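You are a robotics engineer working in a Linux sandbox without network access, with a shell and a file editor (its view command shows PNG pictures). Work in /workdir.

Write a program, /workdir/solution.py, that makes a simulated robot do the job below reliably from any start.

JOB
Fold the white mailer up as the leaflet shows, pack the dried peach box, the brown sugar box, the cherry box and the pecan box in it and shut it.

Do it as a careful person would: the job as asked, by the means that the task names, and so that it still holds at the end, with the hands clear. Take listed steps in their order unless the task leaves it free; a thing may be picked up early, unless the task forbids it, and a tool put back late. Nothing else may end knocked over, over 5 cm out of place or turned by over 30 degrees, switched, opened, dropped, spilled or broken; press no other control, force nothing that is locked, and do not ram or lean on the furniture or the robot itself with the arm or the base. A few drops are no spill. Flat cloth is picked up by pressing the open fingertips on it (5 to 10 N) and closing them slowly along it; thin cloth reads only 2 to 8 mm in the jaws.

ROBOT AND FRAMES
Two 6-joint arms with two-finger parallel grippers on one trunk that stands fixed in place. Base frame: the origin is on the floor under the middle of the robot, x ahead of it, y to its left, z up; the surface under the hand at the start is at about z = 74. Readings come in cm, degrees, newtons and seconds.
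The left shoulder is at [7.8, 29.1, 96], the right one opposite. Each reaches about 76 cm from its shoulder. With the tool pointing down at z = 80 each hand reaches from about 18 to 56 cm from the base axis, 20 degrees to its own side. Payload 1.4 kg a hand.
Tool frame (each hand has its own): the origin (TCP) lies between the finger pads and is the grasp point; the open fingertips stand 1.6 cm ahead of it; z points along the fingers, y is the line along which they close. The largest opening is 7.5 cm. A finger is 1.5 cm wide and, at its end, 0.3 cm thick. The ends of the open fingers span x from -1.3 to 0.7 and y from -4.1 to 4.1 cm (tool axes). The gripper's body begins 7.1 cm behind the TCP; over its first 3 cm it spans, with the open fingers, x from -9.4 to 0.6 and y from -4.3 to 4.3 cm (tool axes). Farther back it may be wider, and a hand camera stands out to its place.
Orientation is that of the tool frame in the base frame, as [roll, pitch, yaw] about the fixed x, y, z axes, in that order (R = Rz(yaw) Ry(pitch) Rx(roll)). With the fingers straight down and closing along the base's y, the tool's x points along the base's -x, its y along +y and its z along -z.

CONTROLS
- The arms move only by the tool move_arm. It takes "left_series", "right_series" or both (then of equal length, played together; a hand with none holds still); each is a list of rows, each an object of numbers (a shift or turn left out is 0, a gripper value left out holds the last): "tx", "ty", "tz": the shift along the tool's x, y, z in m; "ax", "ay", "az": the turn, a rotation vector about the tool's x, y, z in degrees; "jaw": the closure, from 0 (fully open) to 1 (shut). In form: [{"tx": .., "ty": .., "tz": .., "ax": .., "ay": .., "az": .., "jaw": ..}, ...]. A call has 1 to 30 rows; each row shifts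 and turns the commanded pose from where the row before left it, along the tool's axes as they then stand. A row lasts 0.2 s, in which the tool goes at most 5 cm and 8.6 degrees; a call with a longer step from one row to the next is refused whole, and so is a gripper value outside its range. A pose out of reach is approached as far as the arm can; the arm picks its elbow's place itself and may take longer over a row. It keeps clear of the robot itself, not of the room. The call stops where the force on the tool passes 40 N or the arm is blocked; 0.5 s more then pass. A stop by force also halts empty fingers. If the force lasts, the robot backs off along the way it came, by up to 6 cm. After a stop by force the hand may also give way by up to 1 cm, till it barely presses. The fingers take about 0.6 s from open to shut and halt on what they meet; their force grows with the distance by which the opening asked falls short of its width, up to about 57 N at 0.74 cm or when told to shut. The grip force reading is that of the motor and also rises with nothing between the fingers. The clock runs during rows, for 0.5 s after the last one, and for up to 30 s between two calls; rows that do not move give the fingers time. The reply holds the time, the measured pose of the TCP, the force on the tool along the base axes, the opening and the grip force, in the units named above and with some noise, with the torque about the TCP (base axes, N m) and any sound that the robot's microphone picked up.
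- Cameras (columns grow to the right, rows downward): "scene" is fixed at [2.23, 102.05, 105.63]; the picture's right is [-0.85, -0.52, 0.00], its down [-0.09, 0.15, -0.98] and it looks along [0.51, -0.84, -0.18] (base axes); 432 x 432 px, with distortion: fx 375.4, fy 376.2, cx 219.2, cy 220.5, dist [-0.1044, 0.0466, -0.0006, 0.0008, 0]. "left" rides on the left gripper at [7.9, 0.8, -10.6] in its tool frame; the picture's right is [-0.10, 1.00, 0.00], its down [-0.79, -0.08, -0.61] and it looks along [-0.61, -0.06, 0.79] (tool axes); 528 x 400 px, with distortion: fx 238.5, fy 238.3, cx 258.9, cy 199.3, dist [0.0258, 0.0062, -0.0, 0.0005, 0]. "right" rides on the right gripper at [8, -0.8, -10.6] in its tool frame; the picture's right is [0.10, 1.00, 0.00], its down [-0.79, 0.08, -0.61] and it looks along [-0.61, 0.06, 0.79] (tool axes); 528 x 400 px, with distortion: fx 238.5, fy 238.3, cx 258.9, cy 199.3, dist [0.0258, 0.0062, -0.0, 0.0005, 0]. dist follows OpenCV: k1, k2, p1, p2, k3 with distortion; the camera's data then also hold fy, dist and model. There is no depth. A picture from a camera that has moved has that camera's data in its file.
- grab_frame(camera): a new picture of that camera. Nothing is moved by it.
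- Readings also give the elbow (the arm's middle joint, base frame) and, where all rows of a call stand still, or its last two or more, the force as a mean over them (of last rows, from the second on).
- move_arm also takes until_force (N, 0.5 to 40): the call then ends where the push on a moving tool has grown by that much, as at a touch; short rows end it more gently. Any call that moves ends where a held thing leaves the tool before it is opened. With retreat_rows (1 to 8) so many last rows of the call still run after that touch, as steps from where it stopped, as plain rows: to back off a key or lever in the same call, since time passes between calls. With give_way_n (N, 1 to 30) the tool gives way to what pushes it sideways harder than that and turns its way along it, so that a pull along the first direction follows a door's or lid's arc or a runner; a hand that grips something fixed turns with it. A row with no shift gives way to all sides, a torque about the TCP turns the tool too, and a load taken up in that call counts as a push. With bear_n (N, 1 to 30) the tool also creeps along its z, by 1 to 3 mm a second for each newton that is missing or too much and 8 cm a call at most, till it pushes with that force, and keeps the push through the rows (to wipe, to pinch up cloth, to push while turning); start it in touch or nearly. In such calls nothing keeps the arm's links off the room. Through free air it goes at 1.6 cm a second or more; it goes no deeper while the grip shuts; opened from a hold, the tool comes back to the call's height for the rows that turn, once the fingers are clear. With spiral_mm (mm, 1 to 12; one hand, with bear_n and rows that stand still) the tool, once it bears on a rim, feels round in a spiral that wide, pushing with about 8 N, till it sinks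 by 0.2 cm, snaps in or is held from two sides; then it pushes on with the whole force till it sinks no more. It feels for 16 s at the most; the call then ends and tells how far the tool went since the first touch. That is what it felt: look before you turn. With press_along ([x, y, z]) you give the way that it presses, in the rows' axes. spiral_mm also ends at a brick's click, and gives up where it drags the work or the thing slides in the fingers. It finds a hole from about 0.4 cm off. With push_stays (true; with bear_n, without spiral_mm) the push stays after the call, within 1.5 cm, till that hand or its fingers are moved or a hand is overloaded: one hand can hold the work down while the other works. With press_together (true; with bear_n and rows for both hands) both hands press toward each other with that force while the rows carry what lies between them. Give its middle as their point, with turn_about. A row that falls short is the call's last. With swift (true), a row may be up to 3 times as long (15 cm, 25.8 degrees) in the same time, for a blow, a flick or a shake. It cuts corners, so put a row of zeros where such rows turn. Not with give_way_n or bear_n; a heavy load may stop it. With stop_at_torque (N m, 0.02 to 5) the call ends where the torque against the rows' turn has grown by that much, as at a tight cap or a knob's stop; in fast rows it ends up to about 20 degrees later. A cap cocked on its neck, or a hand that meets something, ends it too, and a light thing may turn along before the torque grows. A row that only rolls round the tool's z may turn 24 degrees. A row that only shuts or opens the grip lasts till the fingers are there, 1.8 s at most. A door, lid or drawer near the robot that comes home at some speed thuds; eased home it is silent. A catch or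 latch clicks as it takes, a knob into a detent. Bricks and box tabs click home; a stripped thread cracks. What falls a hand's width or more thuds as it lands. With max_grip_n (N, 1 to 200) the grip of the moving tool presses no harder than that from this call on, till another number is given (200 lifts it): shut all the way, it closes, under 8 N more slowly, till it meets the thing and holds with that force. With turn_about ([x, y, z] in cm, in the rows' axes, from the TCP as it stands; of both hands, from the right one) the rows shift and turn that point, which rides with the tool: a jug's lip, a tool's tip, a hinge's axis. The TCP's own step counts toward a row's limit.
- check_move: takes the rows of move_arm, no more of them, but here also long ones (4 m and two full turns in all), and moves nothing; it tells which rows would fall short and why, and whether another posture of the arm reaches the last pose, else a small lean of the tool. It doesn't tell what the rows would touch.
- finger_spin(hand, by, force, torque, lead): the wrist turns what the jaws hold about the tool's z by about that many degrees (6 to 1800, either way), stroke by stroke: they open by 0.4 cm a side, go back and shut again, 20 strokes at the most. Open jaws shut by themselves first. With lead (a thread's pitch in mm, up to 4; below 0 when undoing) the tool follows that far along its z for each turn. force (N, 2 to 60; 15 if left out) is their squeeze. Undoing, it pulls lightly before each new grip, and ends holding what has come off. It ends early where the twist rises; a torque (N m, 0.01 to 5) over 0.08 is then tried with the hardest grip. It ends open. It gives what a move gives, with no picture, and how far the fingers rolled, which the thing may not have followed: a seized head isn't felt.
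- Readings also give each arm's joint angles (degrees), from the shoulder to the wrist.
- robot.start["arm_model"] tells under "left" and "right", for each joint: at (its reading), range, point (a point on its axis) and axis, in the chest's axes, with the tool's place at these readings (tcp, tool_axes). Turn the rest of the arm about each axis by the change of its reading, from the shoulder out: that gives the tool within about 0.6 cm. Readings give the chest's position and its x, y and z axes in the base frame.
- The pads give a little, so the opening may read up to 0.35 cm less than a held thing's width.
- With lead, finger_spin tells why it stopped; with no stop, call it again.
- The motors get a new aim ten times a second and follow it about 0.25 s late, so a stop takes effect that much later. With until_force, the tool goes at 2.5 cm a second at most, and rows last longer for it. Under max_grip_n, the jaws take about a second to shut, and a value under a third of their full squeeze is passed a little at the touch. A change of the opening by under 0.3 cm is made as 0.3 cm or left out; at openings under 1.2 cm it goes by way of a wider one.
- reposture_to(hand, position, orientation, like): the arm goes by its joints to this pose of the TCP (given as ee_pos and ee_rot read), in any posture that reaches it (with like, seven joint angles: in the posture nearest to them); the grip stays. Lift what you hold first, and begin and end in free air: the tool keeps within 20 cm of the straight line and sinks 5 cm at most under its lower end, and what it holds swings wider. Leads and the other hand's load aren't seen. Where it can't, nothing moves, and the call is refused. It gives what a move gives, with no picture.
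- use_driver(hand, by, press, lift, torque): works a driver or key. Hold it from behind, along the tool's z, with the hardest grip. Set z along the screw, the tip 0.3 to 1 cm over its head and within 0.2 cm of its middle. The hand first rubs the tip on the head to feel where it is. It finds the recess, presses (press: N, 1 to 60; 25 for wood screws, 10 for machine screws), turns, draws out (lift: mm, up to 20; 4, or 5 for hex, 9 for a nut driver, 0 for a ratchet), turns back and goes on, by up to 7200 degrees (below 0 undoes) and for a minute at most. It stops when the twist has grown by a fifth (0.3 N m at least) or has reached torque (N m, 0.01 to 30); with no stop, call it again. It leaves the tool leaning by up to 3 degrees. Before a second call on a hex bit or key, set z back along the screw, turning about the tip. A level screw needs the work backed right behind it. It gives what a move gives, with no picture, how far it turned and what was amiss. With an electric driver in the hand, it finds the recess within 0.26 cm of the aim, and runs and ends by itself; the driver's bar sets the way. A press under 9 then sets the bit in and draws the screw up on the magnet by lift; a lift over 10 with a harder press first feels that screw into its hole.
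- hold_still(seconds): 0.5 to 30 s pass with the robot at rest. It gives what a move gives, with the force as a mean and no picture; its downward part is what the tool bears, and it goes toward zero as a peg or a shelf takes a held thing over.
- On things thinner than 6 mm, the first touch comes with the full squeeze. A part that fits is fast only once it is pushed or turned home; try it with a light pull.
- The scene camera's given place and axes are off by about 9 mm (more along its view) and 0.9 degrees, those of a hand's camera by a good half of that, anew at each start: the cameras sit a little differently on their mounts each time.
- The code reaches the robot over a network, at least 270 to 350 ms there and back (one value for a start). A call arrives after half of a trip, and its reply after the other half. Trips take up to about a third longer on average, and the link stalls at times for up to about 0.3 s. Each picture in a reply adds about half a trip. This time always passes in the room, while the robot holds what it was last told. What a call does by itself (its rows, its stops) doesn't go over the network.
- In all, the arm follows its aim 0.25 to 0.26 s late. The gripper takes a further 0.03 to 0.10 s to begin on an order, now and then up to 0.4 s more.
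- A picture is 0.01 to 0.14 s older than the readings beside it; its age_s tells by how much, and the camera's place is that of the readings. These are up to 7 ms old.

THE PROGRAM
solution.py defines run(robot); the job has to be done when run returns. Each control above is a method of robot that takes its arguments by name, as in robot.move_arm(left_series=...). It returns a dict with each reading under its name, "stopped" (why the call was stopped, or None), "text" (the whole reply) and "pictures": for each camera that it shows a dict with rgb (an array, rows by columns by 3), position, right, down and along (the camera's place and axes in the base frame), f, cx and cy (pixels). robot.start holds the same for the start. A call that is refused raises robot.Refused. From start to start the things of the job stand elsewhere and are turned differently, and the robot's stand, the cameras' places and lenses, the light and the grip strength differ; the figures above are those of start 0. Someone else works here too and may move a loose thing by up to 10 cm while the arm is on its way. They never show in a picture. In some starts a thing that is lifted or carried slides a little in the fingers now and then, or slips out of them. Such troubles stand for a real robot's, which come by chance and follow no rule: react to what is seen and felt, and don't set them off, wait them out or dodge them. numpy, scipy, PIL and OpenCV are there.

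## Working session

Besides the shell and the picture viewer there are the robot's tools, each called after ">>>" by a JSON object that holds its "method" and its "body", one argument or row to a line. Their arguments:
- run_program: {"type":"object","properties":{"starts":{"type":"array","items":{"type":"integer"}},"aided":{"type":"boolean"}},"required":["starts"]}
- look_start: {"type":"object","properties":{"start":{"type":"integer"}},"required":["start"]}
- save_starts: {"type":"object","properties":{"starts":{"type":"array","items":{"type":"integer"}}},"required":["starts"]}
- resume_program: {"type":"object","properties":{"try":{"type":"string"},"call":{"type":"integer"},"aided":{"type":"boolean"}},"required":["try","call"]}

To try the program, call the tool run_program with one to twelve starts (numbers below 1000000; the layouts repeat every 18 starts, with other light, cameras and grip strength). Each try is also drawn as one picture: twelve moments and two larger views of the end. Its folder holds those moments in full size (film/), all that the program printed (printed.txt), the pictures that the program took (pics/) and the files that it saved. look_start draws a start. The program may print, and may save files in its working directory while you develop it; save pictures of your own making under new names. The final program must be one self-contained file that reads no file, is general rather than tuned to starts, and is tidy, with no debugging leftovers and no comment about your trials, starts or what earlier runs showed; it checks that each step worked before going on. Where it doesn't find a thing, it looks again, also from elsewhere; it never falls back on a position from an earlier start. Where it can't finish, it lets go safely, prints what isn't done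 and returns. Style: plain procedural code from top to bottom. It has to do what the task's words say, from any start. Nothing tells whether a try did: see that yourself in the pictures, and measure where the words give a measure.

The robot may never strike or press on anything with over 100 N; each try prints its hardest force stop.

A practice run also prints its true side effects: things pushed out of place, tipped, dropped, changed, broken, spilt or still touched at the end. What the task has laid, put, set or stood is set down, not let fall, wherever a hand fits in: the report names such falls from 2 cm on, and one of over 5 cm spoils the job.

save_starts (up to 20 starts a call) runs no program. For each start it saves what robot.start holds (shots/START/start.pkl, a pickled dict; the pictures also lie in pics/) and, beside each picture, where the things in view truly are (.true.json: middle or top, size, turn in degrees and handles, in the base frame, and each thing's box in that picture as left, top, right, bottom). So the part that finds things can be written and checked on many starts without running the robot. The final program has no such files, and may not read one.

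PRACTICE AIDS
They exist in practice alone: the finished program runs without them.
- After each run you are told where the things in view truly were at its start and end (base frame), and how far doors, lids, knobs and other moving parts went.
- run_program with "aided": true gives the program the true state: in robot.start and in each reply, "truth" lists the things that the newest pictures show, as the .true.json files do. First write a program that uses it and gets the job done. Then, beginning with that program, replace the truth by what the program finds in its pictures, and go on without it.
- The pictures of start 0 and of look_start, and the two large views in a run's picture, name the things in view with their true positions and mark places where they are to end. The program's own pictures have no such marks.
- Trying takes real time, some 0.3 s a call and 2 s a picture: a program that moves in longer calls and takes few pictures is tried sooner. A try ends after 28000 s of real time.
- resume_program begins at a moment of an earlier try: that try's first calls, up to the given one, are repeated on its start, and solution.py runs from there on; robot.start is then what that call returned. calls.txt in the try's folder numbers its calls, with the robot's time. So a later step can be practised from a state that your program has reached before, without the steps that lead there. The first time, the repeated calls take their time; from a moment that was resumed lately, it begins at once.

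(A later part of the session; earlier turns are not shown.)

>>> {"method": "run_program", "body": {
  "starts": [28,29,30,31,32,33,34,35,36,37,38,39],
  "aided": true
}}

```text
start 28: the program ran to its end; ended at 1842 s after 1310 calls; force stops 1, the hardest at 42 N; side effects: none; picture: runs/092_start28/film.png
truly, at the start (base frame, cm): white mailer middle [31.8, 10.4, 74.1], turned -90.0 degrees; dried peach box middle [43.3, 41.5, 75.2], turned -77.0 degrees; white mailer inside top [32.2, 10.4, 74.3], turned -90.0 degrees; brown sugar box middle [41.1, -27.2, 75.2], turned 154.0 degrees; cherry box middle [52.4, 31.4, 75.0], turned 131.0 degrees; pecan box middle [45.3, -17.7, 75.0], turned -161.0 degrees; white mailer right outer wall middle [31.8, -3.1, 74.1], turned to -0.0 degrees (shut 90.0, open 0.0); white mailer right front ear middle [22.2, -1.9, 74.1], turned to -0.0 degrees (shut 90.0, open 0.0); white mailer right wall top middle [31.9, -7.1, 74.1], turned to 0.0 degrees (shut 90.0, open 0.0); white mailer right inner wall middle [31.9, -11.0, 74.1], turned to 0.0 degrees (shut 90.0, open 0.0); white mailer right back ear middle [41.5, -1.8, 74.1], turned to 0.0 degrees (shut 90.0, open 0.0); white mailer front wall middle [22.0, 10.4, 74.1], turned to 0.0 degrees (shut 90.0, open 0.0); white mailer back wall middle [41.6, 10.4, 74.1], turned to -0.0 degrees (shut 90.0, open 0.0); white mailer right lid wing middle [51.3, -1.0, 74.1], turned to 0.0 degrees (shut 90.0, open 0.0); white mailer left inner wall middle [31.7, 31.8, 74.1], turned to 0.0 degrees (shut 90.0, open 0.0); white mailer left front ear middle [22.1, 22.6, 74.1], turned to -0.0 degrees (shut 90.0, open 0.0)
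truly, at the end (base frame, cm): white mailer left wall top middle [40.4, 2.7, 81.4], turned to 91.8 degrees (shut 90.0, open 0.0); white mailer right wall top middle [48.1, -14.7, 81.4], turned to 92.8 degrees (shut 90.0, open 0.0); white mailer left lid wing middle [40.8, 2.0, 78.5], turned to 89.2 degrees (shut 90.0, open 0.0); white mailer left outer wall middle [40.2, 3.0, 77.8], turned to 89.6 degrees (shut 90.0, open 0.0); white mailer left inner wall middle [40.5, 2.3, 77.8], turned to 87.6 degrees (shut 90.0, open 0.0); white mailer right lid wing middle [48.0, -13.9, 78.5], turned to 89.2 degrees (shut 90.0, open 0.0); white mailer right outer wall middle [48.3, -15.0, 77.8], turned to 89.6 degrees (shut 90.0, open 0.0); white mailer right inner wall middle [48.0, -14.4, 77.8], turned to 86.6 degrees (shut 90.0, open 0.0); white mailer lid middle [44.3, -6.0, 81.2], turned to 91.5 degrees (shut 90.0, open 0.0); white mailer back wall middle [49.8, -3.5, 77.8], turned to 90.8 degrees (shut 90.0, open 0.0); white mailer tuck flap middle [38.9, -8.4, 77.7], turned to 88.2 degrees (shut 90.0, open 0.0); white mailer front wall middle [38.6, -8.6, 77.8], turned to 89.6 degrees (shut 90.0, open 0.0)
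truly, parts that move: white mailer right outer wall turns from 90 (shut) to 0 (open) degrees: -0 at the start, -0.5 to 90.4 on the way, 89.6 at the end; white mailer right front ear turns from 90 (shut) to 0 (open) degrees: -0 at the start, -76.6 to 166.9 on the way, 89.6 at the end; white mailer right wall top turns from 90 (shut) to 0 (open) degrees: 0 at the start, 0 to 99.8 on the way, 92.8 at the end; white mailer right inner wall turns from 90 (shut) to 0 (open) degrees: 0 at the start, -1.2 to 113.4 on the way, 86.6 at the end; white mailer right back ear turns from 90 (shut) to 0 (open) degrees: 0 at the start, -78.9 to 156.1 on the way, 89.6 at the end; white mailer front wall turns from 90 (shut) to 0 (open) degrees: 0 at the start, 0 to 160.9 on the way, 89.6 at the end; white mailer back wall turns from 90 (shut) to 0 (open) degrees: -0 at the start, -0 to 162 on the way, 90.8 at the end; white mailer right lid wing turns from 90 (shut) to 0 (open) degrees: 0 at the start, -1.3 to 93.8 on the way, 89.2 at the end
While trying to pack the brown sugar box: the brown sugar box is not in the hand
While trying to pack the cherry box: the cherry box is not in the hand
While trying to crease the flap: the pictures show that it has not worked
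While trying to crease the flap: the pictures show that it has not worked
While trying to crease the flap: the pictures show that it has not worked
While trying to crease the flap: the pictures show that it has not worked
While trying to tuck the flap in: the pictures show that it has not worked
While trying to tuck the flap in: the pictures show that it has not worked
While trying to tuck the flap in: the pictures show that it has not worked
While trying to tuck the flap in: stopped in row 17 (left hand): the force on the tool passed its limit at 42 N (the readings are from after the stop); the commanded pose is now the measured one
The mailer is folded, packed and shut.

start 29: the program ran to its end; ended at 1150 s after 783 calls; force stops 0; side effects: none; picture: runs/092_start29/film.png
truly, at the start (base frame, cm): white mailer middle [37.9, -6.5, 74.1], turned -96.0 degrees; dried peach box middle [35.8, 30.9, 75.2], turned 167.0 degrees; white mailer inside top [38.3, -6.5, 74.3], turned -96.0 degrees; brown sugar box middle [53.1, -36.9, 75.2], turned -61.0 degrees; cherry box middle [50.0, 30.1, 75.0], turned -112.0 degrees; pecan box middle [53.4, -27.7, 75.0], turned -7.0 degrees; white mailer right outer wall middle [36.6, -19.9, 74.1], turned to -0.0 degrees (shut 90.0, open 0.0); white mailer right wall top middle [36.2, -23.9, 74.1], turned to 0.0 degrees (shut 90.0, open 0.0); white mailer right front ear middle [27.1, -17.8, 74.1], turned to -0.0 degrees (shut 90.0, open 0.0); white mailer right inner wall middle [35.8, -27.8, 74.1], turned to 0.0 degrees (shut 90.0, open 0.0); white mailer right back ear middle [46.3, -19.6, 74.1], turned to 0.0 degrees (shut 90.0, open 0.0); white mailer front wall middle [28.1, -5.5, 74.1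], turned to 0.0 degrees (shut 90.0, open 0.0); white mailer back wall middle [47.6, -7.5, 74.1], turned to -0.0 degrees (shut 90.0, open 0.0); white mailer left front ear middle [29.4, 6.6, 74.1], turned to -0.0 degrees (shut 90.0, open 0.0); white mailer left outer wall middle [39.2, 6.9, 74.1], turned to 0.0 degrees (shut 90.0, open 0.0); white mailer right lid wing middle [56.1, -19.8, 74.1], turned to 0.0 degrees (shut 90.0, open 0.0)
truly, at the end (base frame, cm): white mailer right wall top middle [40.5, -9.9, 81.4], turned to 92.0 degrees (shut 90.0, open 0.0); white mailer left wall top middle [42.8, 9.0, 81.4], turned to 92.5 degrees (shut 90.0, open 0.0); white mailer right lid wing middle [40.8, -9.2, 78.5], turned to 89.2 degrees (shut 90.0, open 0.0); white mailer right outer wall middle [40.5, -10.3, 77.8], turned to 89.6 degrees (shut 90.0, open 0.0); white mailer left lid wing middle [42.8, 8.2, 78.5], turned to 89.2 degrees (shut 90.0, open 0.0); white mailer right inner wall middle [40.6, -9.6, 77.8], turned to 87.4 degrees (shut 90.0, open 0.0); white mailer left outer wall middle [42.8, 9.3, 77.8], turned to 89.6 degrees (shut 90.0, open 0.0); white mailer left inner wall middle [42.7, 8.6, 77.8], turned to 86.9 degrees (shut 90.0, open 0.0); white mailer lid middle [41.7, -0.5, 81.2], turned to 91.5 degrees (shut 90.0, open 0.0); white mailer back wall middle [47.7, -1.2, 77.8], turned to 90.7 degrees (shut 90.0, open 0.0); white mailer front wall middle [35.5, 0.2, 77.8], turned to 89.6 degrees (shut 90.0, open 0.0); mailer leaflet middle [70.2, 30.4, 87.3], turned -88.0 degrees
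truly, parts that move: white mailer right outer wall turns from 90 (shut) to 0 (open) degrees: -0 at the start, -0.4 to 90.3 on the way, 89.6 at the end; white mailer right wall top turns from 90 (shut) to 0 (open) degrees: 0 at the start, 0 to 94.4 on the way, 92 at the end; white mailer right front ear turns from 90 (shut) to 0 (open) degrees: -0 at the start, -75.9 to 168.8 on the way, 89.6 at the end; white mailer right inner wall turns from 90 (shut) to 0 (open) degrees: 0 at the start, 0 to 108 on the way, 87.4 at the end; white mailer right back ear turns from 90 (shut) to 0 (open) degrees: 0 at the start, -78.9 to 150.1 on the way, 89.6 at the end; white mailer front wall turns from 90 (shut) to 0 (open) degrees: 0 at the start, 0 to 160.7 on the way, 89.6 at the end; white mailer back wall turns from 90 (shut) to 0 (open) degrees: -0 at the start, -0 to 161.9 on the way, 90.7 at the end; white mailer left front ear turns from 90 (shut) to 0 (open) degrees: -0 at the start, -75.9 to 162.4 on the way, 89.6 at the end
The mailer is folded, packed and shut.

start 30: the program ran to its end; ended at 1223 s after 841 calls; force stops 0; side effects: none; picture: runs/092_start30/film.png
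truly, at the start (base frame, cm): white mailer middle [28.5, -0.4, 74.1], turned -83.0 degrees; dried peach box middle [40.9, 26.1, 75.2], turned -95.0 degrees; white mailer inside top [28.9, -0.3, 74.3], turned -83.0 degrees; brown sugar box middle [57.8, -30.4, 75.2], turned 121.0 degrees; cherry box middle [48.6, 24.5, 75.0], turned -95.0 degrees; pecan box middle [48.3, -19.5, 75.0], turned 106.0 degrees; white mailer left outer wall middle [26.9, 13.0, 74.1], turned to 0.0 degrees (shut 90.0, open 0.0); white mailer right outer wall middle [30.0, -13.8, 74.1], turned to -0.0 degrees (shut 90.0, open 0.0); white mailer right wall top middle [30.5, -17.7, 74.1], turned to 0.0 degrees (shut 90.0, open 0.0); white mailer left front ear middle [17.4, 10.7, 74.1], turned to -0.0 degrees (shut 90.0, open 0.0); white mailer left wall top middle [26.4, 17.0, 74.1], turned to 0.0 degrees (shut 90.0, open 0.0); white mailer right back ear middle [39.5, -11.4, 74.1], turned to 0.0 degrees (shut 90.0, open 0.0); white mailer right inner wall middle [31.0, -21.6, 74.1], turned to 0.0 degrees (shut 90.0, open 0.0); white mailer front wall middle [18.8, -1.5, 74.1], turned to 0.0 degrees (shut 90.0, open 0.0); white mailer left back ear middle [36.6, 12.9, 74.1], turned to 0.0 degrees (shut 90.0, open 0.0); white mailer right front ear middle [20.3, -13.7, 74.1], turned to -0.0 degrees (shut 90.0, open 0.0)
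truly, at the end (base frame, cm): white mailer left wall top middle [40.7, 9.7, 81.4], turned to 92.0 degrees (shut 90.0, open 0.0); white mailer right wall top middle [39.2, -9.3, 81.4], turned to 92.5 degrees (shut 90.0, open 0.0); white mailer left lid wing middle [40.8, 8.9, 78.5], turned to 89.2 degrees (shut 90.0, open 0.0); white mailer right lid wing middle [39.4, -8.5, 78.5], turned to 89.2 degrees (shut 90.0, open 0.0); white mailer left outer wall middle [40.8, 10.0, 77.8], turned to 89.6 degrees (shut 90.0, open 0.0); white mailer right outer wall middle [39.2, -9.6, 77.8], turned to 89.6 degrees (shut 90.0, open 0.0); white mailer left inner wall middle [40.7, 9.3, 77.8], turned to 87.5 degrees (shut 90.0, open 0.0); white mailer right inner wall middle [39.3, -8.9, 77.8], turned to 87.0 degrees (shut 90.0, open 0.0); white mailer lid middle [40.0, 0.2, 81.2], turned to 91.5 degrees (shut 90.0, open 0.0); white mailer front wall middle [33.8, 0.7, 77.8], turned to 89.6 degrees (shut 90.0, open 0.0); white mailer back wall middle [46.1, -0.3, 77.8], turned to 90.7 degrees (shut 90.0, open 0.0); mailer leaflet middle [69.6, 28.6, 87.3], turned -90.0 degrees
truly, parts that move: white mailer left outer wall turns from 90 (shut) to 0 (open) degrees: 0 at the start, 0 to 90.5 on the way, 89.6 at the end; white mailer right outer wall turns from 90 (shut) to 0 (open) degrees: -0 at the start, -0.6 to 90.3 on the way, 89.6 at the end; white mailer right wall top turns from 90 (shut) to 0 (open) degrees: 0 at the start, 0 to 99.6 on the way, 92.5 at the end; white mailer left front ear turns from 90 (shut) to 0 (open) degrees: -0 at the start, -76.3 to 163.2 on the way, 89.6 at the end; white mailer left wall top turns from 90 (shut) to 0 (open) degrees: 0 at the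 start, 0 to 98.1 on the way, 92 at the end; white mailer right back ear turns from 90 (shut) to 0 (open) degrees: 0 at the start, -78.9 to 151.9 on the way, 89.6 at the end; white mailer right inner wall turns from 90 (shut) to 0 (open) degrees: 0 at the start, 0 to 112.4 on the way, 87 at the end; white mailer front wall turns from 90 (shut) to 0 (open) degrees: 0 at the start, 0 to 160.8 on the way, 89.6 at the end
While trying to pack the dried peach box: the dried peach box is not in the hand
The mailer is folded, packed and shut.

start 31: the program ran to its end; ended at 1154 s after 791 calls; force stops 0; side effects: none; picture: runs/092_start31/film.png
truly, at the start (base frame, cm): white mailer middle [36.2, 9.8, 74.1], turned -94.0 degrees; dried peach box middle [45.8, 40.7, 75.2], turned 174.0 degrees; white mailer inside top [36.6, 9.8, 74.3], turned -94.0 degrees; brown sugar box middle [47.0, -27.4, 75.2], turned 78.0 degrees; cherry box middle [55.0, 30.2, 75.0], turned -30.0 degrees; pecan box middle [68.8, -14.5, 75.0], turned 10.0 degrees; white mailer left inner wall middle [37.6, 31.2, 74.1], turned to 0.0 degrees (shut 90.0, open 0.0); screw band middle [32.7, 88.1, 74.8], turned -90.0 degrees; white mailer left wall top middle [37.4, 27.3, 74.1], turned to 0.0 degrees (shut 90.0, open 0.0); white mailer right inner wall middle [34.7, -11.5, 74.1], turned to 0.0 degrees (shut 90.0, open 0.0); screw band middle [41.5, 88.1, 74.8], turned -90.0 degrees; white mailer left front ear middle [27.4, 22.7, 74.1], turned to -0.0 degrees (shut 90.0, open 0.0); white mailer left outer wall middle [37.1, 23.3, 74.1], turned to 0.0 degrees (shut 90.0, open 0.0); white mailer right wall top middle [35.0, -7.6, 74.1], turned to 0.0 degrees (shut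 90.0, open 0.0); jam jar middle [50.4, 88.0, 77.3], turned -95.0 degrees
truly, at the end (base frame, cm): white mailer left wall top middle [40.2, 9.3, 81.4], turned to 91.8 degrees (shut 90.0, open 0.0); white mailer right wall top middle [38.2, -9.6, 81.4], turned to 92.1 degrees (shut 90.0, open 0.0); white mailer left lid wing middle [40.3, 8.5, 78.5], turned to 89.2 degrees (shut 90.0, open 0.0); white mailer right lid wing middle [38.4, -8.9, 78.5], turned to 89.2 degrees (shut 90.0, open 0.0); white mailer left outer wall middle [40.2, 9.6, 77.8], turned to 89.6 degrees (shut 90.0, open 0.0); white mailer right outer wall middle [38.2, -10.0, 77.8], turned to 89.6 degrees (shut 90.0, open 0.0); white mailer left inner wall middle [40.2, 8.9, 77.8], turned to 87.7 degrees (shut 90.0, open 0.0); white mailer right inner wall middle [38.2, -9.3, 77.8], turned to 87.3 degrees (shut 90.0, open 0.0); white mailer lid middle [39.3, -0.2, 81.2], turned to 91.5 degrees (shut 90.0, open 0.0); white mailer front wall middle [33.0, 0.5, 77.8], turned to 89.6 degrees (shut 90.0, open 0.0); white mailer back wall middle [45.3, -0.8, 77.8], turned to 90.7 degrees (shut 90.0, open 0.0)
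truly, parts that move: white mailer left inner wall turns from 90 (shut) to 0 (open) degrees: 0 at the start, 0 to 109.5 on the way, 87.7 at the end; white mailer left wall top turns from 90 (shut) to 0 (open) degrees: 0 at the start, 0 to 96.8 on the way, 91.8 at the end; white mailer right inner wall turns from 90 (shut) to 0 (open) degrees: 0 at the start, 0 to 110.2 on the way, 87.3 at the end; white mailer left front ear turns from 90 (shut) to 0 (open) degrees: -0 at the start, -77 to 164.5 on the way, 89.6 at the end; white mailer left outer wall turns from 90 (shut) to 0 (open) degrees: 0 at the start, 0 to 90.5 on the way, 89.6 at the end; white mailer right wall top turns from 90 (shut) to 0 (open) degrees: 0 at the start, 0 to 94.2 on the way, 92.1 at the end; white mailer left back ear turns from 90 (shut) to 0 (open) degrees: 0 at the start, -78.9 to 172 on the way, 89.6 at the end; white mailer front wall turns from 90 (shut) to 0 (open) degrees: 0 at the start, 0 to 161 on the way, 89.6 at the end
The mailer is folded, packed and shut.

start 32: the program ran to its end; ended at 873 s after 580 calls; force stops 0; side effects: none; picture: runs/092_start32/film.png
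truly, at the start (base frame, cm): white mailer middle [26.9, 5.1, 74.1], turned -94.0 degrees; dried peach box middle [36.9, 40.5, 75.2], turned 111.0 degrees; white mailer inside top [27.3, 5.1, 74.3], turned -94.0 degrees; brown sugar box middle [49.3, -42.6, 75.2], turned 169.0 degrees; cherry box middle [48.5, 40.4, 75.0], turned 4.0 degrees; pecan box middle [48.1, -20.8, 75.0], turned -94.0 degrees; white mailer left back ear middle [37.5, 16.6, 74.1], turned to 0.0 degrees (shut 90.0, open 0.0); white mailer left outer wall middle [27.9, 18.6, 74.1], turned to 0.0 degrees (shut 90.0, open 0.0); white mailer left wall top middle [28.2, 22.6, 74.1], turned to 0.0 degrees (shut 90.0, open 0.0); white mailer left lid wing middle [47.2, 15.1, 74.1], turned to 0.0 degrees (shut 90.0, open 0.0); white mailer left inner wall middle [28.5, 26.5, 74.1], turned to 0.0 degrees (shut 90.0, open 0.0); white mailer back wall middle [36.7, 4.4, 74.1], turned to -0.0 degrees (shut 90.0, open 0.0); white mailer lid middle [46.3, 3.7, 74.1], turned to -0.0 degrees (shut 90.0, open 0.0); white mailer left front ear middle [18.2, 18.1, 74.1], turned to -0.0 degrees (shut 90.0, open 0.0); white mailer front wall middle [17.2, 5.9, 74.1], turned to 0.0 degrees (shut 90.0, open 0.0); white mailer tuck flap middle [55.6, 3.0, 74.1], turned to -0.0 degrees (shut 90.0, open 0.0)
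truly, at the end (base frame, cm): white mailer middle [25.4, -4.8, 79.0], turned -103.0 degrees; dried peach box middle [36.9, 40.5, 75.2], turned 111.0 degrees; white mailer inside top [25.8, -4.9, 78.9], turned -103.0 degrees; brown sugar box middle [49.3, -42.6, 75.2], turned 169.0 degrees; cherry box middle [48.5, 40.4, 75.0], turned 4.0 degrees; pecan box middle [33.6, -39.5, 75.0], turned 179.0 degrees; white mailer right front ear middle [19.7, -15.0, 87.9], turned to -39.2 degrees (shut 90.0, open 0.0); white mailer left front ear middle [27.7, 4.8, 83.9], turned to 87.5 degrees (shut 90.0, open 0.0); white mailer left inner wall middle [33.1, 5.0, 83.6], turned to 78.3 degrees (shut 90.0, open 0.0); white mailer left wall top middle [32.9, 8.5, 82.5], turned to 33.3 degrees (shut 90.0, open 0.0); white mailer left outer wall middle [30.1, 6.6, 80.4], turned to 51.7 degrees (shut 90.0, open 0.0); white mailer right wall top middle [21.6, -21.9, 80.0], turned to 0.2 degrees (shut 90.0, open 0.0); white mailer right inner wall middle [20.8, -25.7, 80.3], turned to 0.1 degrees (shut 90.0, open 0.0); white mailer right outer wall middle [22.5, -18.0, 79.8], turned to 0.7 degrees (shut 90.0, open 0.0); white mailer front wall middle [23.6, -4.0, 86.2], turned to 84.2 degrees (shut 90.0, open 0.0); white mailer left back ear middle [32.8, 3.4, 78.4], turned to 87.6 degrees (shut 90.0, open 0.0)
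truly, parts that move: white mailer left back ear turns from 90 (shut) to 0 (open) degrees: 0 at the start, -78.9 to 165.3 on the way, 87.6 at the end; white mailer left outer wall turns from 90 (shut) to 0 (open) degrees: 0 at the start, 0 to 90.5 on the way, 51.7 at the end; white mailer left wall top turns from 90 (shut) to 0 (open) degrees: 0 at the start, -16.3 to 60.7 on the way, 33.3 at the end; white mailer left lid wing turns from 90 (shut) to 0 (open) degrees: 0 at the start, 0 to 49.1 on the way, 21.6 at the end; white mailer left inner wall turns from 90 (shut) to 0 (open) degrees: 0 at the start, 0 to 135.2 on the way, 78.3 at the end; white mailer back wall turns from 90 (shut) to 0 (open) degrees: -0 at the start, -0 to 161.8 on the way, 86.9 at the end; white mailer lid turns from 90 (shut) to 0 (open) degrees: -0 at the start, -89.8 to 7.2 on the way, -50.1 at the end; white mailer left front ear turns from 90 (shut) to 0 (open) degrees: -0 at the start, -76.4 to 166.9 on the way, 87.5 at the end
While trying to lock the left wall: the pictures show that it has not worked
While trying to lock the left wall: stopped in row 6 (left hand): the arm was blocked; the commanded pose is now the measured one
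While trying to lock the left wall: the pictures show that it has not worked
While trying to lock the left wall: stopped in row 6 (left hand): the arm was blocked; the commanded pose is now the measured one
While trying to lock the left wall: the pictures show that it has not worked
Stopped: failed to lock the left wall. Not done: fold the mailer, pack the boxes, shut the mailer.

start 33: the program ran to its end; ended at 1131 s after 779 calls; force stops 0; side effects: none; picture: runs/092_start33/film.png
truly, at the start (base frame, cm): white mailer middle [27.2, 4.2, 74.1], turned -75.0 degrees; dried peach box middle [43.4, 36.2, 75.2], turned 34.0 degrees; white mailer inside top [27.6, 4.3, 74.3], turned -75.0 degrees; brown sugar box middle [64.0, -14.3, 75.2], turned 101.0 degrees; cherry box middle [53.9, 28.2, 75.0], turned 144.0 degrees; pecan box middle [45.7, -24.2, 75.0], turned -177.0 degrees; white mailer left back ear middle [33.3, 18.6, 74.1], turned to 0.0 degrees (shut 90.0, open 0.0); white mailer left lid wing middle [42.9, 20.4, 74.1], turned to 0.0 degrees (shut 90.0, open 0.0); white mailer back wall middle [36.7, 6.8, 74.1], turned to -0.0 degrees (shut 90.0, open 0.0); white mailer left outer wall middle [23.6, 17.2, 74.1], turned to 0.0 degrees (shut 90.0, open 0.0); white mailer left wall top middle [22.6, 21.1, 74.1], turned to 0.0 degrees (shut 90.0, open 0.0); white mailer lid middle [46.0, 9.4, 74.1], turned to -0.0 degrees (shut 90.0, open 0.0); white mailer left inner wall middle [21.5, 24.9, 74.1], turned to 0.0 degrees (shut 90.0, open 0.0); white mailer tuck flap middle [54.9, 11.8, 74.1], turned to -0.0 degrees (shut 90.0, open 0.0); white mailer right back ear middle [39.8, -5.0, 74.1], turned to 0.0 degrees (shut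 90.0, open 0.0); white mailer front wall middle [17.8, 1.6, 74.1], turned to 0.0 degrees (shut 90.0, open 0.0)
truly, at the end (base frame, cm): white mailer right wall top middle [39.5, -10.2, 81.4], turned to 91.9 degrees (shut 90.0, open 0.0); white mailer left wall top middle [42.6, 8.6, 81.4], turned to 92.1 degrees (shut 90.0, open 0.0); white mailer right lid wing middle [39.8, -9.4, 78.5], turned to 89.2 degrees (shut 90.0, open 0.0); white mailer left lid wing middle [42.7, 7.8, 78.5], turned to 89.2 degrees (shut 90.0, open 0.0); white mailer right outer wall middle [39.4, -10.5, 77.8], turned to 89.6 degrees (shut 90.0, open 0.0); white mailer left outer wall middle [42.7, 8.9, 77.8], turned to 89.6 degrees (shut 90.0, open 0.0); white mailer right inner wall middle [39.5, -9.8, 77.8], turned to 87.5 degrees (shut 90.0, open 0.0); white mailer left inner wall middle [42.6, 8.2, 77.8], turned to 87.3 degrees (shut 90.0, open 0.0); white mailer lid middle [41.1, -0.8, 81.2], turned to 91.5 degrees (shut 90.0, open 0.0); white mailer front wall middle [35.0, 0.2, 77.8], turned to 89.6 degrees (shut 90.0, open 0.0); white mailer back wall middle [47.1, -1.8, 77.8], turned to 90.7 degrees (shut 90.0, open 0.0); mailer leaflet middle [70.5, 38.4, 87.3], turned -89.0 degrees
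truly, parts that move: white mailer left back ear turns from 90 (shut) to 0 (open) degrees: 0 at the start, -78.9 to 164.3 on the way, 89.6 at the end; white mailer left lid wing turns from 90 (shut) to 0 (open) degrees: 0 at the start, 0 to 91.3 on the way, 89.2 at the end; white mailer back wall turns from 90 (shut) to 0 (open) degrees: -0 at the start, -0 to 161.9 on the way, 90.7 at the end; white mailer left outer wall turns from 90 (shut) to 0 (open) degrees: 0 at the start, 0 to 90.5 on the way, 89.6 at the end; white mailer left wall top turns from 90 (shut) to 0 (open) degrees: 0 at the start, 0 to 98.6 on the way, 92.1 at the end; white mailer lid turns from 90 (shut) to 0 (open) degrees: -0 at the start, -90.6 to 91.5 on the way, 91.5 at the end; white mailer left inner wall turns from 90 (shut) to 0 (open) degrees: 0 at the start, 0 to 105 on the way, 87.3 at the end; white mailer tuck flap turns from 90 (shut) to 0 (open) degrees: -0 at the start, -11.1 to 114.3 on the way, 88.1 at the end
The mailer is folded, packed and shut.

start 34: the program ran to its end; ended at 1160 s after 775 calls; force stops 0; side effects: none; picture: runs/092_start34/film.png
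truly, at the start (base frame, cm): white mailer middle [35.7, 11.7, 74.1], turned -88.0 degrees; dried peach box middle [43.8, 44.9, 75.2], turned -49.0 degrees; white mailer inside top [36.1, 11.7, 74.3], turned -88.0 degrees; brown sugar box middle [55.9, -19.5, 75.2], turned 166.0 degrees; cherry box middle [53.7, 34.6, 75.0], turned -99.0 degrees; pecan box middle [44.4, -20.4, 75.0], turned -107.0 degrees; white mailer right front ear middle [26.5, -1.0, 74.1], turned to -0.0 degrees (shut 90.0, open 0.0); white mailer right wall top middle [36.4, -5.8, 74.1], turned to 0.0 degrees (shut 90.0, open 0.0); white mailer right outer wall middle [36.2, -1.8, 74.1], turned to -0.0 degrees (shut 90.0, open 0.0); white mailer right inner wall middle [36.6, -9.7, 74.1], turned to 0.0 degrees (shut 90.0, open 0.0); white mailer front wall middle [25.9, 11.3, 74.1], turned to 0.0 degrees (shut 90.0, open 0.0); white mailer right back ear middle [45.9, -0.2, 74.1], turned to 0.0 degrees (shut 90.0, open 0.0); white mailer back wall middle [45.5, 12.1, 74.1], turned to -0.0 degrees (shut 90.0, open 0.0); white mailer left inner wall middle [34.8, 33.1, 74.1], turned to 0.0 degrees (shut 90.0, open 0.0); white mailer left wall top middle [35.0, 29.1, 74.1], turned to 0.0 degrees (shut 90.0, open 0.0); white mailer left front ear middle [25.5, 23.5, 74.1], turned to -0.0 degrees (shut 90.0, open 0.0)
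truly, at the end (base frame, cm): white mailer left wall top middle [41.0, 9.5, 81.4], turned to 91.7 degrees (shut 90.0, open 0.0); white mailer right wall top middle [39.1, -9.4, 81.4], turned to 92.1 degrees (shut 90.0, open 0.0); white mailer left lid wing middle [41.1, 8.8, 78.5], turned to 89.2 degrees (shut 90.0, open 0.0); white mailer right lid wing middle [39.4, -8.6, 78.5], turned to 89.2 degrees (shut 90.0, open 0.0); white mailer left outer wall middle [41.0, 9.9, 77.8], turned to 89.6 degrees (shut 90.0, open 0.0); white mailer left inner wall middle [41.0, 9.2, 77.8], turned to 87.7 degrees (shut 90.0, open 0.0); white mailer right outer wall middle [39.1, -9.7, 77.8], turned to 89.6 degrees (shut 90.0, open 0.0); white mailer right inner wall middle [39.2, -9.0, 77.8], turned to 87.4 degrees (shut 90.0, open 0.0); white mailer lid middle [40.1, 0.1, 81.2], turned to 91.5 degrees (shut 90.0, open 0.0); white mailer front wall middle [33.9, 0.7, 77.8], turned to 89.6 degrees (shut 90.0, open 0.0); white mailer back wall middle [46.1, -0.5, 77.8], turned to 90.8 degrees (shut 90.0, open 0.0)
truly, parts that move: white mailer right front ear turns from 90 (shut) to 0 (open) degrees: -0 at the start, -76.9 to 169.2 on the way, 89.6 at the end; white mailer right wall top turns from 90 (shut) to 0 (open) degrees: 0 at the start, 0 to 99.6 on the way, 92.1 at the end; white mailer right outer wall turns from 90 (shut) to 0 (open) degrees: -0 at the start, -0.4 to 90.4 on the way, 89.6 at the end; white mailer right inner wall turns from 90 (shut) to 0 (open) degrees: 0 at the start, -0.2 to 103.3 on the way, 87.4 at the end; white mailer front wall turns from 90 (shut) to 0 (open) degrees: 0 at the start, 0 to 161 on the way, 89.6 at the end; white mailer right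 back ear turns from 90 (shut) to 0 (open) degrees: 0 at the start, -78.9 to 151.8 on the way, 89.6 at the end; white mailer back wall turns from 90 (shut) to 0 (open) degrees: -0 at the start, -0 to 162.1 on the way, 90.8 at the end; white mailer left inner wall turns from 90 (shut) to 0 (open) degrees: 0 at the start, 0 to 108.2 on the way, 87.7 at the end
The mailer is folded, packed and shut.

start 35: the program ran to its end; ended at 1111 s after 738 calls; force stops 0; side effects: none; picture: runs/092_start35/film.png
truly, at the start (base frame, cm): white mailer middle [33.7, 5.8, 74.1], turned -90.0 degrees; dried peach box middle [43.2, 41.7, 75.2], turned 36.0 degrees; white mailer inside top [34.1, 5.8, 74.3], turned -90.0 degrees; brown sugar box middle [45.4, -39.0, 75.2], turned 104.0 degrees; cherry box middle [51.1, 27.8, 75.0], turned -132.0 degrees; pecan box middle [61.5, -20.4, 75.0], turned 58.0 degrees; white mailer front wall middle [24.0, 5.8, 74.1], turned to 0.0 degrees (shut 90.0, open 0.0); white mailer left front ear middle [24.1, 18.1, 74.1], turned to -0.0 degrees (shut 90.0, open 0.0); white mailer left outer wall middle [33.8, 19.3, 74.1], turned to 0.0 degrees (shut 90.0, open 0.0); white mailer left wall top middle [33.8, 23.3, 74.1], turned to 0.0 degrees (shut 90.0, open 0.0); white mailer right front ear middle [24.0, -6.4, 74.1], turned to -0.0 degrees (shut 90.0, open 0.0); white mailer left inner wall middle [33.8, 27.2, 74.1], turned to 0.0 degrees (shut 90.0, open 0.0); white mailer back wall middle [43.6, 5.8, 74.1], turned to -0.0 degrees (shut 90.0, open 0.0); white mailer left back ear middle [43.5, 18.0, 74.1], turned to 0.0 degrees (shut 90.0, open 0.0); white mailer right outer wall middle [33.7, -7.7, 74.1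], turned to -0.0 degrees (shut 90.0, open 0.0); white mailer right wall top middle [33.7, -11.7, 74.1], turned to 0.0 degrees (shut 90.0, open 0.0)
truly, at the end (base frame, cm): white mailer left wall top middle [40.0, 9.6, 81.4], turned to 92.3 degrees (shut 90.0, open 0.0); white mailer right wall top middle [38.5, -9.4, 81.4], turned to 92.1 degrees (shut 90.0, open 0.0); white mailer left lid wing middle [40.1, 8.8, 78.5], turned to 89.2 degrees (shut 90.0, open 0.0); white mailer right lid wing middle [38.7, -8.6, 78.5], turned to 89.2 degrees (shut 90.0, open 0.0); white mailer left outer wall middle [40.0, 9.9, 77.8], turned to 89.6 degrees (shut 90.0, open 0.0); white mailer left inner wall middle [40.0, 9.2, 77.8], turned to 87.1 degrees (shut 90.0, open 0.0); white mailer right outer wall middle [38.5, -9.7, 77.8], turned to 89.6 degrees (shut 90.0, open 0.0); white mailer right inner wall middle [38.5, -9.0, 77.8], turned to 87.4 degrees (shut 90.0, open 0.0); white mailer lid middle [39.3, 0.1, 81.2], turned to 91.4 degrees (shut 90.0, open 0.0); white mailer back wall middle [45.3, -0.4, 77.8], turned to 90.8 degrees (shut 90.0, open 0.0); white mailer front wall middle [33.1, 0.6, 77.8], turned to 89.5 degrees (shut 90.0, open 0.0); mailer leaflet middle [71.0, 35.3, 87.3], turned -89.0 degrees
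truly, parts that move: white mailer front wall turns from 90 (shut) to 0 (open) degrees: 0 at the start, 0 to 160.4 on the way, 89.5 at the end; white mailer left front ear turns from 90 (shut) to 0 (open) degrees: -0 at the start, -75 to 163.3 on the way, 89.6 at the end; white mailer left outer wall turns from 90 (shut) to 0 (open) degrees: 0 at the start, 0 to 90.5 on the way, 89.6 at the end; white mailer left wall top turns from 90 (shut) to 0 (open) degrees: 0 at the start, 0 to 98.7 on the way, 92.3 at the end; white mailer right front ear turns from 90 (shut) to 0 (open) degrees: -0 at the start, -73.9 to 163.6 on the way, 89.6 at the end; white mailer left inner wall turns from 90 (shut) to 0 (open) degrees: 0 at the start, 0 to 109.7 on the way, 87.1 at the end; white mailer back wall turns from 90 (shut) to 0 (open) degrees: -0 at the start, -0 to 161.9 on the way, 90.8 at the end; white mailer left back ear turns from 90 (shut) to 0 (open) degrees: 0 at the start, -78.9 to 164.1 on the way, 89.6 at the end
The mailer is folded, packed and shut.

start 36: the program ran to its end; ended at 1144 s after 783 calls; force stops 0; side effects: none; picture: runs/092_start36/film.png
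truly, at the start (base frame, cm): white mailer middle [32.7, 3.9, 74.1], turned -121.0 degrees; dried peach box middle [41.7, 36.2, 75.2], turned 7.0 degrees; white mailer inside top [33.0, 3.7, 74.3], turned -121.0 degrees; brown sugar box middle [65.2, -26.3, 75.2], turned 140.0 degrees; cherry box middle [58.5, 17.9, 75.0], turned 167.0 degrees; pecan box middle [48.6, -32.9, 75.0], turned 155.0 degrees; white mailer front wall middle [24.3, 8.9, 74.1], turned to 0.0 degrees (shut 90.0, open 0.0); white mailer left front ear middle [30.7, 19.4, 74.1], turned to -0.0 degrees (shut 90.0, open 0.0); white mailer left outer wall middle [39.6, 15.4, 74.1], turned to 0.0 degrees (shut 90.0, open 0.0); white mailer left wall top middle [41.6, 18.9, 74.1], turned to 0.0 degrees (shut 90.0, open 0.0); white mailer left inner wall middle [43.7, 22.2, 74.1], turned to 0.0 degrees (shut 90.0, open 0.0); white mailer left back ear middle [47.3, 9.4, 74.1], turned to 0.0 degrees (shut 90.0, open 0.0); white mailer back wall middle [41.1, -1.2, 74.1], turned to -0.0 degrees (shut 90.0, open 0.0); white mailer right front ear middle [18.1, -1.7, 74.1], turned to -0.0 degrees (shut 90.0, open 0.0); white mailer right outer wall middle [25.7, -7.7, 74.1], turned to -0.0 degrees (shut 90.0, open 0.0); white mailer right back ear middle [34.7, -11.6, 74.1], turned to 0.0 degrees (shut 90.0, open 0.0)
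truly, at the end (base frame, cm): white mailer left wall top middle [41.8, 8.7, 81.4], turned to 91.9 degrees (shut 90.0, open 0.0); white mailer right wall top middle [39.2, -10.2, 81.4], turned to 92.1 degrees (shut 90.0, open 0.0); white mailer left lid wing middle [41.8, 7.9, 78.5], turned to 89.2 degrees (shut 90.0, open 0.0); white mailer right lid wing middle [39.5, -9.5, 78.5], turned to 89.2 degrees (shut 90.0, open 0.0); white mailer left outer wall middle [41.8, 9.0, 77.8], turned to 89.6 degrees (shut 90.0, open 0.0); white mailer right outer wall middle [39.1, -10.5, 77.8], turned to 89.6 degrees (shut 90.0, open 0.0); white mailer left inner wall middle [41.7, 8.3, 77.8], turned to 87.6 degrees (shut 90.0, open 0.0); white mailer right inner wall middle [39.2, -9.8, 77.8], turned to 87.3 degrees (shut 90.0, open 0.0); white mailer lid middle [40.6, -0.8, 81.2], turned to 91.5 degrees (shut 90.0, open 0.0); white mailer back wall middle [46.5, -1.6, 77.8], turned to 90.7 degrees (shut 90.0, open 0.0); white mailer front wall middle [34.4, 0.1, 77.8], turned to 89.6 degrees (shut 90.0, open 0.0); mailer leaflet middle [70.5, 44.9, 87.3], turned -90.0 degrees
truly, parts that move: white mailer front wall turns from 90 (shut) to 0 (open) degrees: 0 at the start, 0 to 161 on the way, 89.6 at the end; white mailer left front ear turns from 90 (shut) to 0 (open) degrees: -0 at the start, -76.9 to 162.9 on the way, 89.6 at the end; white mailer left outer wall turns from 90 (shut) to 0 (open) degrees: 0 at the start, 0 to 90.5 on the way, 89.6 at the end; white mailer left wall top turns from 90 (shut) to 0 (open) degrees: 0 at the start, 0 to 98.6 on the way, 91.9 at the end; white mailer left inner wall turns from 90 (shut) to 0 (open) degrees: 0 at the start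, 0 to 110.8 on the way, 87.6 at the end; white mailer left back ear turns from 90 (shut) to 0 (open) degrees: 0 at the start, -78.9 to 164.3 on the way, 89.6 at the end; white mailer back wall turns from 90 (shut) to 0 (open) degrees: -0 at the start, -0 to 162 on the way, 90.7 at the end; white mailer right front ear turns from 90 (shut) to 0 (open) degrees: -0 at the start, -76.9 to 167.4 on the way, 89.6 at the end
The mailer is folded, packed and shut.

start 37: the program ran to its end; ended at 1198 s after 790 calls; force stops 0; side effects: none; picture: runs/092_start37/film.png
truly, at the start (base frame, cm): white mailer middle [33.1, -0.4, 74.1], turned -111.0 degrees; dried peach box middle [51.2, 32.6, 75.2], turned -70.0 degrees; white mailer inside top [33.5, -0.5, 74.3], turned -111.0 degrees; brown sugar box middle [29.3, -29.9, 75.2], turned 107.0 degrees; cherry box middle [31.5, 33.0, 75.0], turned -136.0 degrees; pecan box middle [46.8, -31.1, 75.0], turned 48.0 degrees; white mailer right back ear middle [37.8, -15.3, 74.1], turned to 0.0 degrees (shut 90.0, open 0.0); white mailer right wall top middle [26.9, -16.7, 74.1], turned to 0.0 degrees (shut 90.0, open 0.0); white mailer right outer wall middle [28.3, -13.0, 74.1], turned to -0.0 degrees (shut 90.0, open 0.0); white mailer right inner wall middle [25.5, -20.4, 74.1], turned to 0.0 degrees (shut 90.0, open 0.0); white mailer left front ear middle [28.5, 14.5, 74.1], turned to -0.0 degrees (shut 90.0, open 0.0); white mailer left outer wall middle [38.0, 12.2, 74.1], turned to 0.0 degrees (shut 90.0, open 0.0); white mailer right lid wing middle [47.2, -18.0, 74.1], turned to 0.0 degrees (shut 90.0, open 0.0); white mailer left wall top middle [39.4, 16.0, 74.1], turned to 0.0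 degrees (shut 90.0, open 0.0); white mailer left inner wall middle [40.8, 19.6, 74.1], turned to 0.0 degrees (shut 90.0, open 0.0); white mailer front wall middle [24.0, 3.1, 74.1], turned to 0.0 degrees (shut 90.0, open 0.0)
truly, at the end (base frame, cm): white mailer right wall top middle [41.2, -10.3, 81.4], turned to 92.2 degrees (shut 90.0, open 0.0); white mailer left wall top middle [42.4, 8.7, 81.4], turned to 92.0 degrees (shut 90.0, open 0.0); white mailer right lid wing middle [41.4, -9.6, 78.5], turned to 89.2 degrees (shut 90.0, open 0.0); white mailer right outer wall middle [41.2, -10.7, 77.8], turned to 89.6 degrees (shut 90.0, open 0.0); white mailer right inner wall middle [41.2, -9.9, 77.8], turned to 87.2 degrees (shut 90.0, open 0.0); white mailer left lid wing middle [42.5, 7.9, 78.5], turned to 89.2 degrees (shut 90.0, open 0.0); white mailer left outer wall middle [42.4, 9.0, 77.8], turned to 89.6 degrees (shut 90.0, open 0.0); white mailer left inner wall middle [42.4, 8.3, 77.8], turned to 87.4 degrees (shut 90.0, open 0.0); white mailer lid middle [41.9, -0.8, 81.2], turned to 91.5 degrees (shut 90.0, open 0.0); white mailer front wall middle [35.7, -0.4, 77.8], turned to 89.6 degrees (shut 90.0, open 0.0); white mailer back wall middle [47.9, -1.2, 77.8], turned to 90.7 degrees (shut 90.0, open 0.0); mailer leaflet middle [70.8, 35.6, 87.3], turned -89.0 degrees
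truly, parts that move: white mailer right back ear turns from 90 (shut) to 0 (open) degrees: 0 at the start, -78.9 to 150.4 on the way, 89.6 at the end; white mailer right wall top turns from 90 (shut) to 0 (open) degrees: 0 at the start, 0 to 99.7 on the way, 92.2 at the end; white mailer right outer wall turns from 90 (shut) to 0 (open) degrees: -0 at the start, -0.5 to 90.3 on the way, 89.6 at the end; white mailer right inner wall turns from 90 (shut) to 0 (open) degrees: 0 at the start, 0 to 109.1 on the way, 87.2 at the end; white mailer left front ear turns from 90 (shut) to 0 (open) degrees: -0 at the start, -77.2 to 161.3 on the way, 89.5 at the end; white mailer left outer wall turns from 90 (shut) to 0 (open) degrees: 0 at the start, 0 to 90.5 on the way, 89.6 at the end; white mailer right lid wing turns from 90 (shut) to 0 (open) degrees: 0 at the start, 0 to 95.8 on the way, 89.2 at the end; white mailer left wall top turns from 90 (shut) to 0 (open) degrees: 0 at the start, 0 to 97.7 on the way, 92 at the end
The mailer is folded, packed and shut.

start 38: the program ran to its end; ended at 1289 s after 848 calls; force stops 1, the hardest at 56 N; side effects: none; picture: runs/092_start38/film.png
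truly, at the start (base frame, cm): white mailer middle [39.0, 1.5, 74.1], turned -98.0 degrees; dried peach box middle [56.1, 38.4, 75.2], turned -106.0 degrees; white mailer inside top [39.4, 1.5, 74.3], turned -98.0 degrees; brown sugar box middle [49.1, -33.2, 75.2], turned 78.0 degrees; cherry box middle [35.1, 34.0, 75.0], turned 117.0 degrees; pecan box middle [29.1, -28.4, 75.0], turned 1.0 degrees; white mailer left front ear middle [31.1, 15.0, 74.1], turned to -0.0 degrees (shut 90.0, open 0.0); white mailer left wall top middle [41.4, 18.8, 74.1], turned to 0.0 degrees (shut 90.0, open 0.0); white mailer left inner wall middle [41.9, 22.7, 74.1], turned to 0.0 degrees (shut 90.0, open 0.0); white mailer left outer wall middle [40.9, 14.9, 74.1], turned to 0.0 degrees (shut 90.0, open 0.0); white mailer right front ear middle [27.8, -9.3, 74.1], turned to -0.0 degrees (shut 90.0, open 0.0); white mailer right outer wall middle [37.2, -11.9, 74.1], turned to -0.0 degrees (shut 90.0, open 0.0); white mailer right wall top middle [36.7, -15.8, 74.1], turned to 0.0 degrees (shut 90.0, open 0.0); white mailer right inner wall middle [36.2, -19.7, 74.1], turned to 0.0 degrees (shut 90.0, open 0.0); white mailer front wall middle [29.4, 2.8, 74.1], turned to 0.0 degrees (shut 90.0, open 0.0); white mailer left back ear middle [50.3, 12.4, 74.1], turned to 0.0 degrees (shut 90.0, open 0.0)
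truly, at the end (base frame, cm): white mailer left wall top middle [41.5, 9.5, 81.4], turned to 92.2 degrees (shut 90.0, open 0.0); white mailer right wall top middle [39.8, -9.5, 81.4], turned to 92.7 degrees (shut 90.0, open 0.0); white mailer left lid wing middle [41.6, 8.7, 78.5], turned to 89.2 degrees (shut 90.0, open 0.0); white mailer left outer wall middle [41.5, 9.8, 77.8], turned to 89.6 degrees (shut 90.0, open 0.0); white mailer right lid wing middle [40.0, -8.7, 78.5], turned to 89.2 degrees (shut 90.0, open 0.0); white mailer left inner wall middle [41.5, 9.1, 77.8], turned to 87.3 degrees (shut 90.0, open 0.0); white mailer right outer wall middle [39.8, -9.8, 77.8], turned to 89.6 degrees (shut 90.0, open 0.0); white mailer right inner wall middle [39.8, -9.1, 77.8], turned to 86.8 degrees (shut 90.0, open 0.0); white mailer lid middle [40.7, 0.0, 81.2], turned to 91.5 degrees (shut 90.0, open 0.0); white mailer front wall middle [34.5, 0.6, 77.8], turned to 89.6 degrees (shut 90.0, open 0.0); white mailer back wall middle [46.7, -0.5, 77.8], turned to 90.7 degrees (shut 90.0, open 0.0); mailer leaflet middle [73.3, 32.4, 87.3], turned -88.0 degrees
truly, parts that move: white mailer left front ear turns from 90 (shut) to 0 (open) degrees: -0 at the start, -76.5 to 164.4 on the way, 89.6 at the end; white mailer left wall top turns from 90 (shut) to 0 (open) degrees: 0 at the start, 0 to 96.8 on the way, 92.2 at the end; white mailer left inner wall turns from 90 (shut) to 0 (open) degrees: 0 at the start, 0 to 110.9 on the way, 87.3 at the end; white mailer left outer wall turns from 90 (shut) to 0 (open) degrees: 0 at the start, 0 to 90.5 on the way, 89.6 at the end; white mailer right front ear turns from 90 (shut) to 0 (open) degrees: -0 at the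 start, -76.5 to 165.6 on the way, 89.6 at the end; white mailer right outer wall turns from 90 (shut) to 0 (open) degrees: -0 at the start, -0 to 90.3 on the way, 89.6 at the end; white mailer right wall top turns from 90 (shut) to 0 (open) degrees: 0 at the start, 0 to 99.8 on the way, 92.7 at the end; white mailer right inner wall turns from 90 (shut) to 0 (open) degrees: 0 at the start, 0 to 108.2 on the way, 86.8 at the end
While trying to raise the front wall: stopped in row 8 (left hand): the force on the tool passed its limit at 56 N (the readings are from after the stop); the commanded pose is now the measured one
The mailer is folded, packed and shut.

start 39: the program ran to its end; ended at 1225 s after 815 calls; force stops 1, the hardest at 71 N; side effects: none; picture: runs/092_start39/film.png
truly, at the start (base frame, cm): white mailer middle [41.4, 12.7, 74.1], turned -93.0 degrees; dried peach box middle [43.8, 47.1, 75.2], turned -127.0 degrees; white mailer inside top [41.8, 12.7, 74.3], turned -93.0 degrees; brown sugar box middle [59.0, -24.7, 75.2], turned -115.0 degrees; cherry box middle [56.9, 33.0, 75.0], turned 15.0 degrees; pecan box middle [48.6, -16.8, 75.0], turned -150.0 degrees; white mailer front wall middle [31.6, 13.3, 74.1], turned to 0.0 degrees (shut 90.0, open 0.0); white mailer left front ear middle [32.4, 25.5, 74.1], turned to -0.0 degrees (shut 90.0, open 0.0); white mailer left outer wall middle [42.2, 26.2, 74.1], turned to 0.0 degrees (shut 90.0, open 0.0); white mailer right front ear middle [31.0, 1.0, 74.1], turned to -0.0 degrees (shut 90.0, open 0.0); white mailer left wall top middle [42.4, 30.2, 74.1], turned to 0.0 degrees (shut 90.0, open 0.0); white mailer left inner wall middle [42.6, 34.1, 74.1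], turned to 0.0 degrees (shut 90.0, open 0.0); white mailer right outer wall middle [40.6, -0.8, 74.1], turned to -0.0 degrees (shut 90.0, open 0.0); white mailer back wall middle [51.2, 12.1, 74.1], turned to -0.0 degrees (shut 90.0, open 0.0); white mailer left back ear middle [51.8, 24.4, 74.1], turned to 0.0 degrees (shut 90.0, open 0.0); white mailer right wall top middle [40.4, -4.8, 74.1], turned to 0.0 degrees (shut 90.0, open 0.0)
truly, at the end (base frame, cm): white mailer left wall top middle [42.2, 9.5, 81.4], turned to 92.2 degrees (shut 90.0, open 0.0); white mailer right wall top middle [40.6, -9.5, 81.4], turned to 92.2 degrees (shut 90.0, open 0.0); white mailer left lid wing middle [42.3, 8.7, 78.5], turned to 89.2 degrees (shut 90.0, open 0.0); white mailer left outer wall middle [42.2, 9.8, 77.8], turned to 89.6 degrees (shut 90.0, open 0.0); white mailer right lid wing middle [40.8, -8.7, 78.5], turned to 89.2 degrees (shut 90.0, open 0.0); white mailer left inner wall middle [42.2, 9.1, 77.8], turned to 87.2 degrees (shut 90.0, open 0.0); white mailer right outer wall middle [40.6, -9.8, 77.8], turned to 89.6 degrees (shut 90.0, open 0.0); white mailer right inner wall middle [40.6, -9.1, 77.8], turned to 87.2 degrees (shut 90.0, open 0.0); white mailer lid middle [41.4, 0.0, 81.2], turned to 91.5 degrees (shut 90.0, open 0.0); white mailer back wall middle [47.5, -0.5, 77.8], turned to 90.7 degrees (shut 90.0, open 0.0); white mailer front wall middle [35.2, 0.5, 77.8], turned to 89.6 degrees (shut 90.0, open 0.0)
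truly, parts that move: white mailer front wall turns from 90 (shut) to 0 (open) degrees: 0 at the start, -0.1 to 160.7 on the way, 89.6 at the end; white mailer left front ear turns from 90 (shut) to 0 (open) degrees: -0 at the start, -76.1 to 163.4 on the way, 89.6 at the end; white mailer left outer wall turns from 90 (shut) to 0 (open) degrees: 0 at the start, -0.2 to 90.6 on the way, 89.6 at the end; white mailer right front ear turns from 90 (shut) to 0 (open) degrees: -0 at the start, -75.6 to 164.3 on the way, 89.6 at the end; white mailer left wall top turns from 90 (shut) to 0 (open) degrees: 0 at the start, 0 to 99 on the way, 92.2 at the end; white mailer left inner wall turns from 90 (shut) to 0 (open) degrees: 0 at the start, 0 to 110.5 on the way, 87.2 at the end; white mailer right outer wall turns from 90 (shut) to 0 (open) degrees: -0 at the start, -0.7 to 90.3 on the way, 89.6 at the end; white mailer back wall turns from 90 (shut) to 0 (open) degrees: -0 at the start, -0.1 to 162 on the way, 90.7 at the end
While trying to raise the front wall: stopped in row 8 (left hand): the force on the tool passed its limit at 71 N (the readings are from after the stop); the commanded pose is now the measured one
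The mailer is folded, packed and shut.
```

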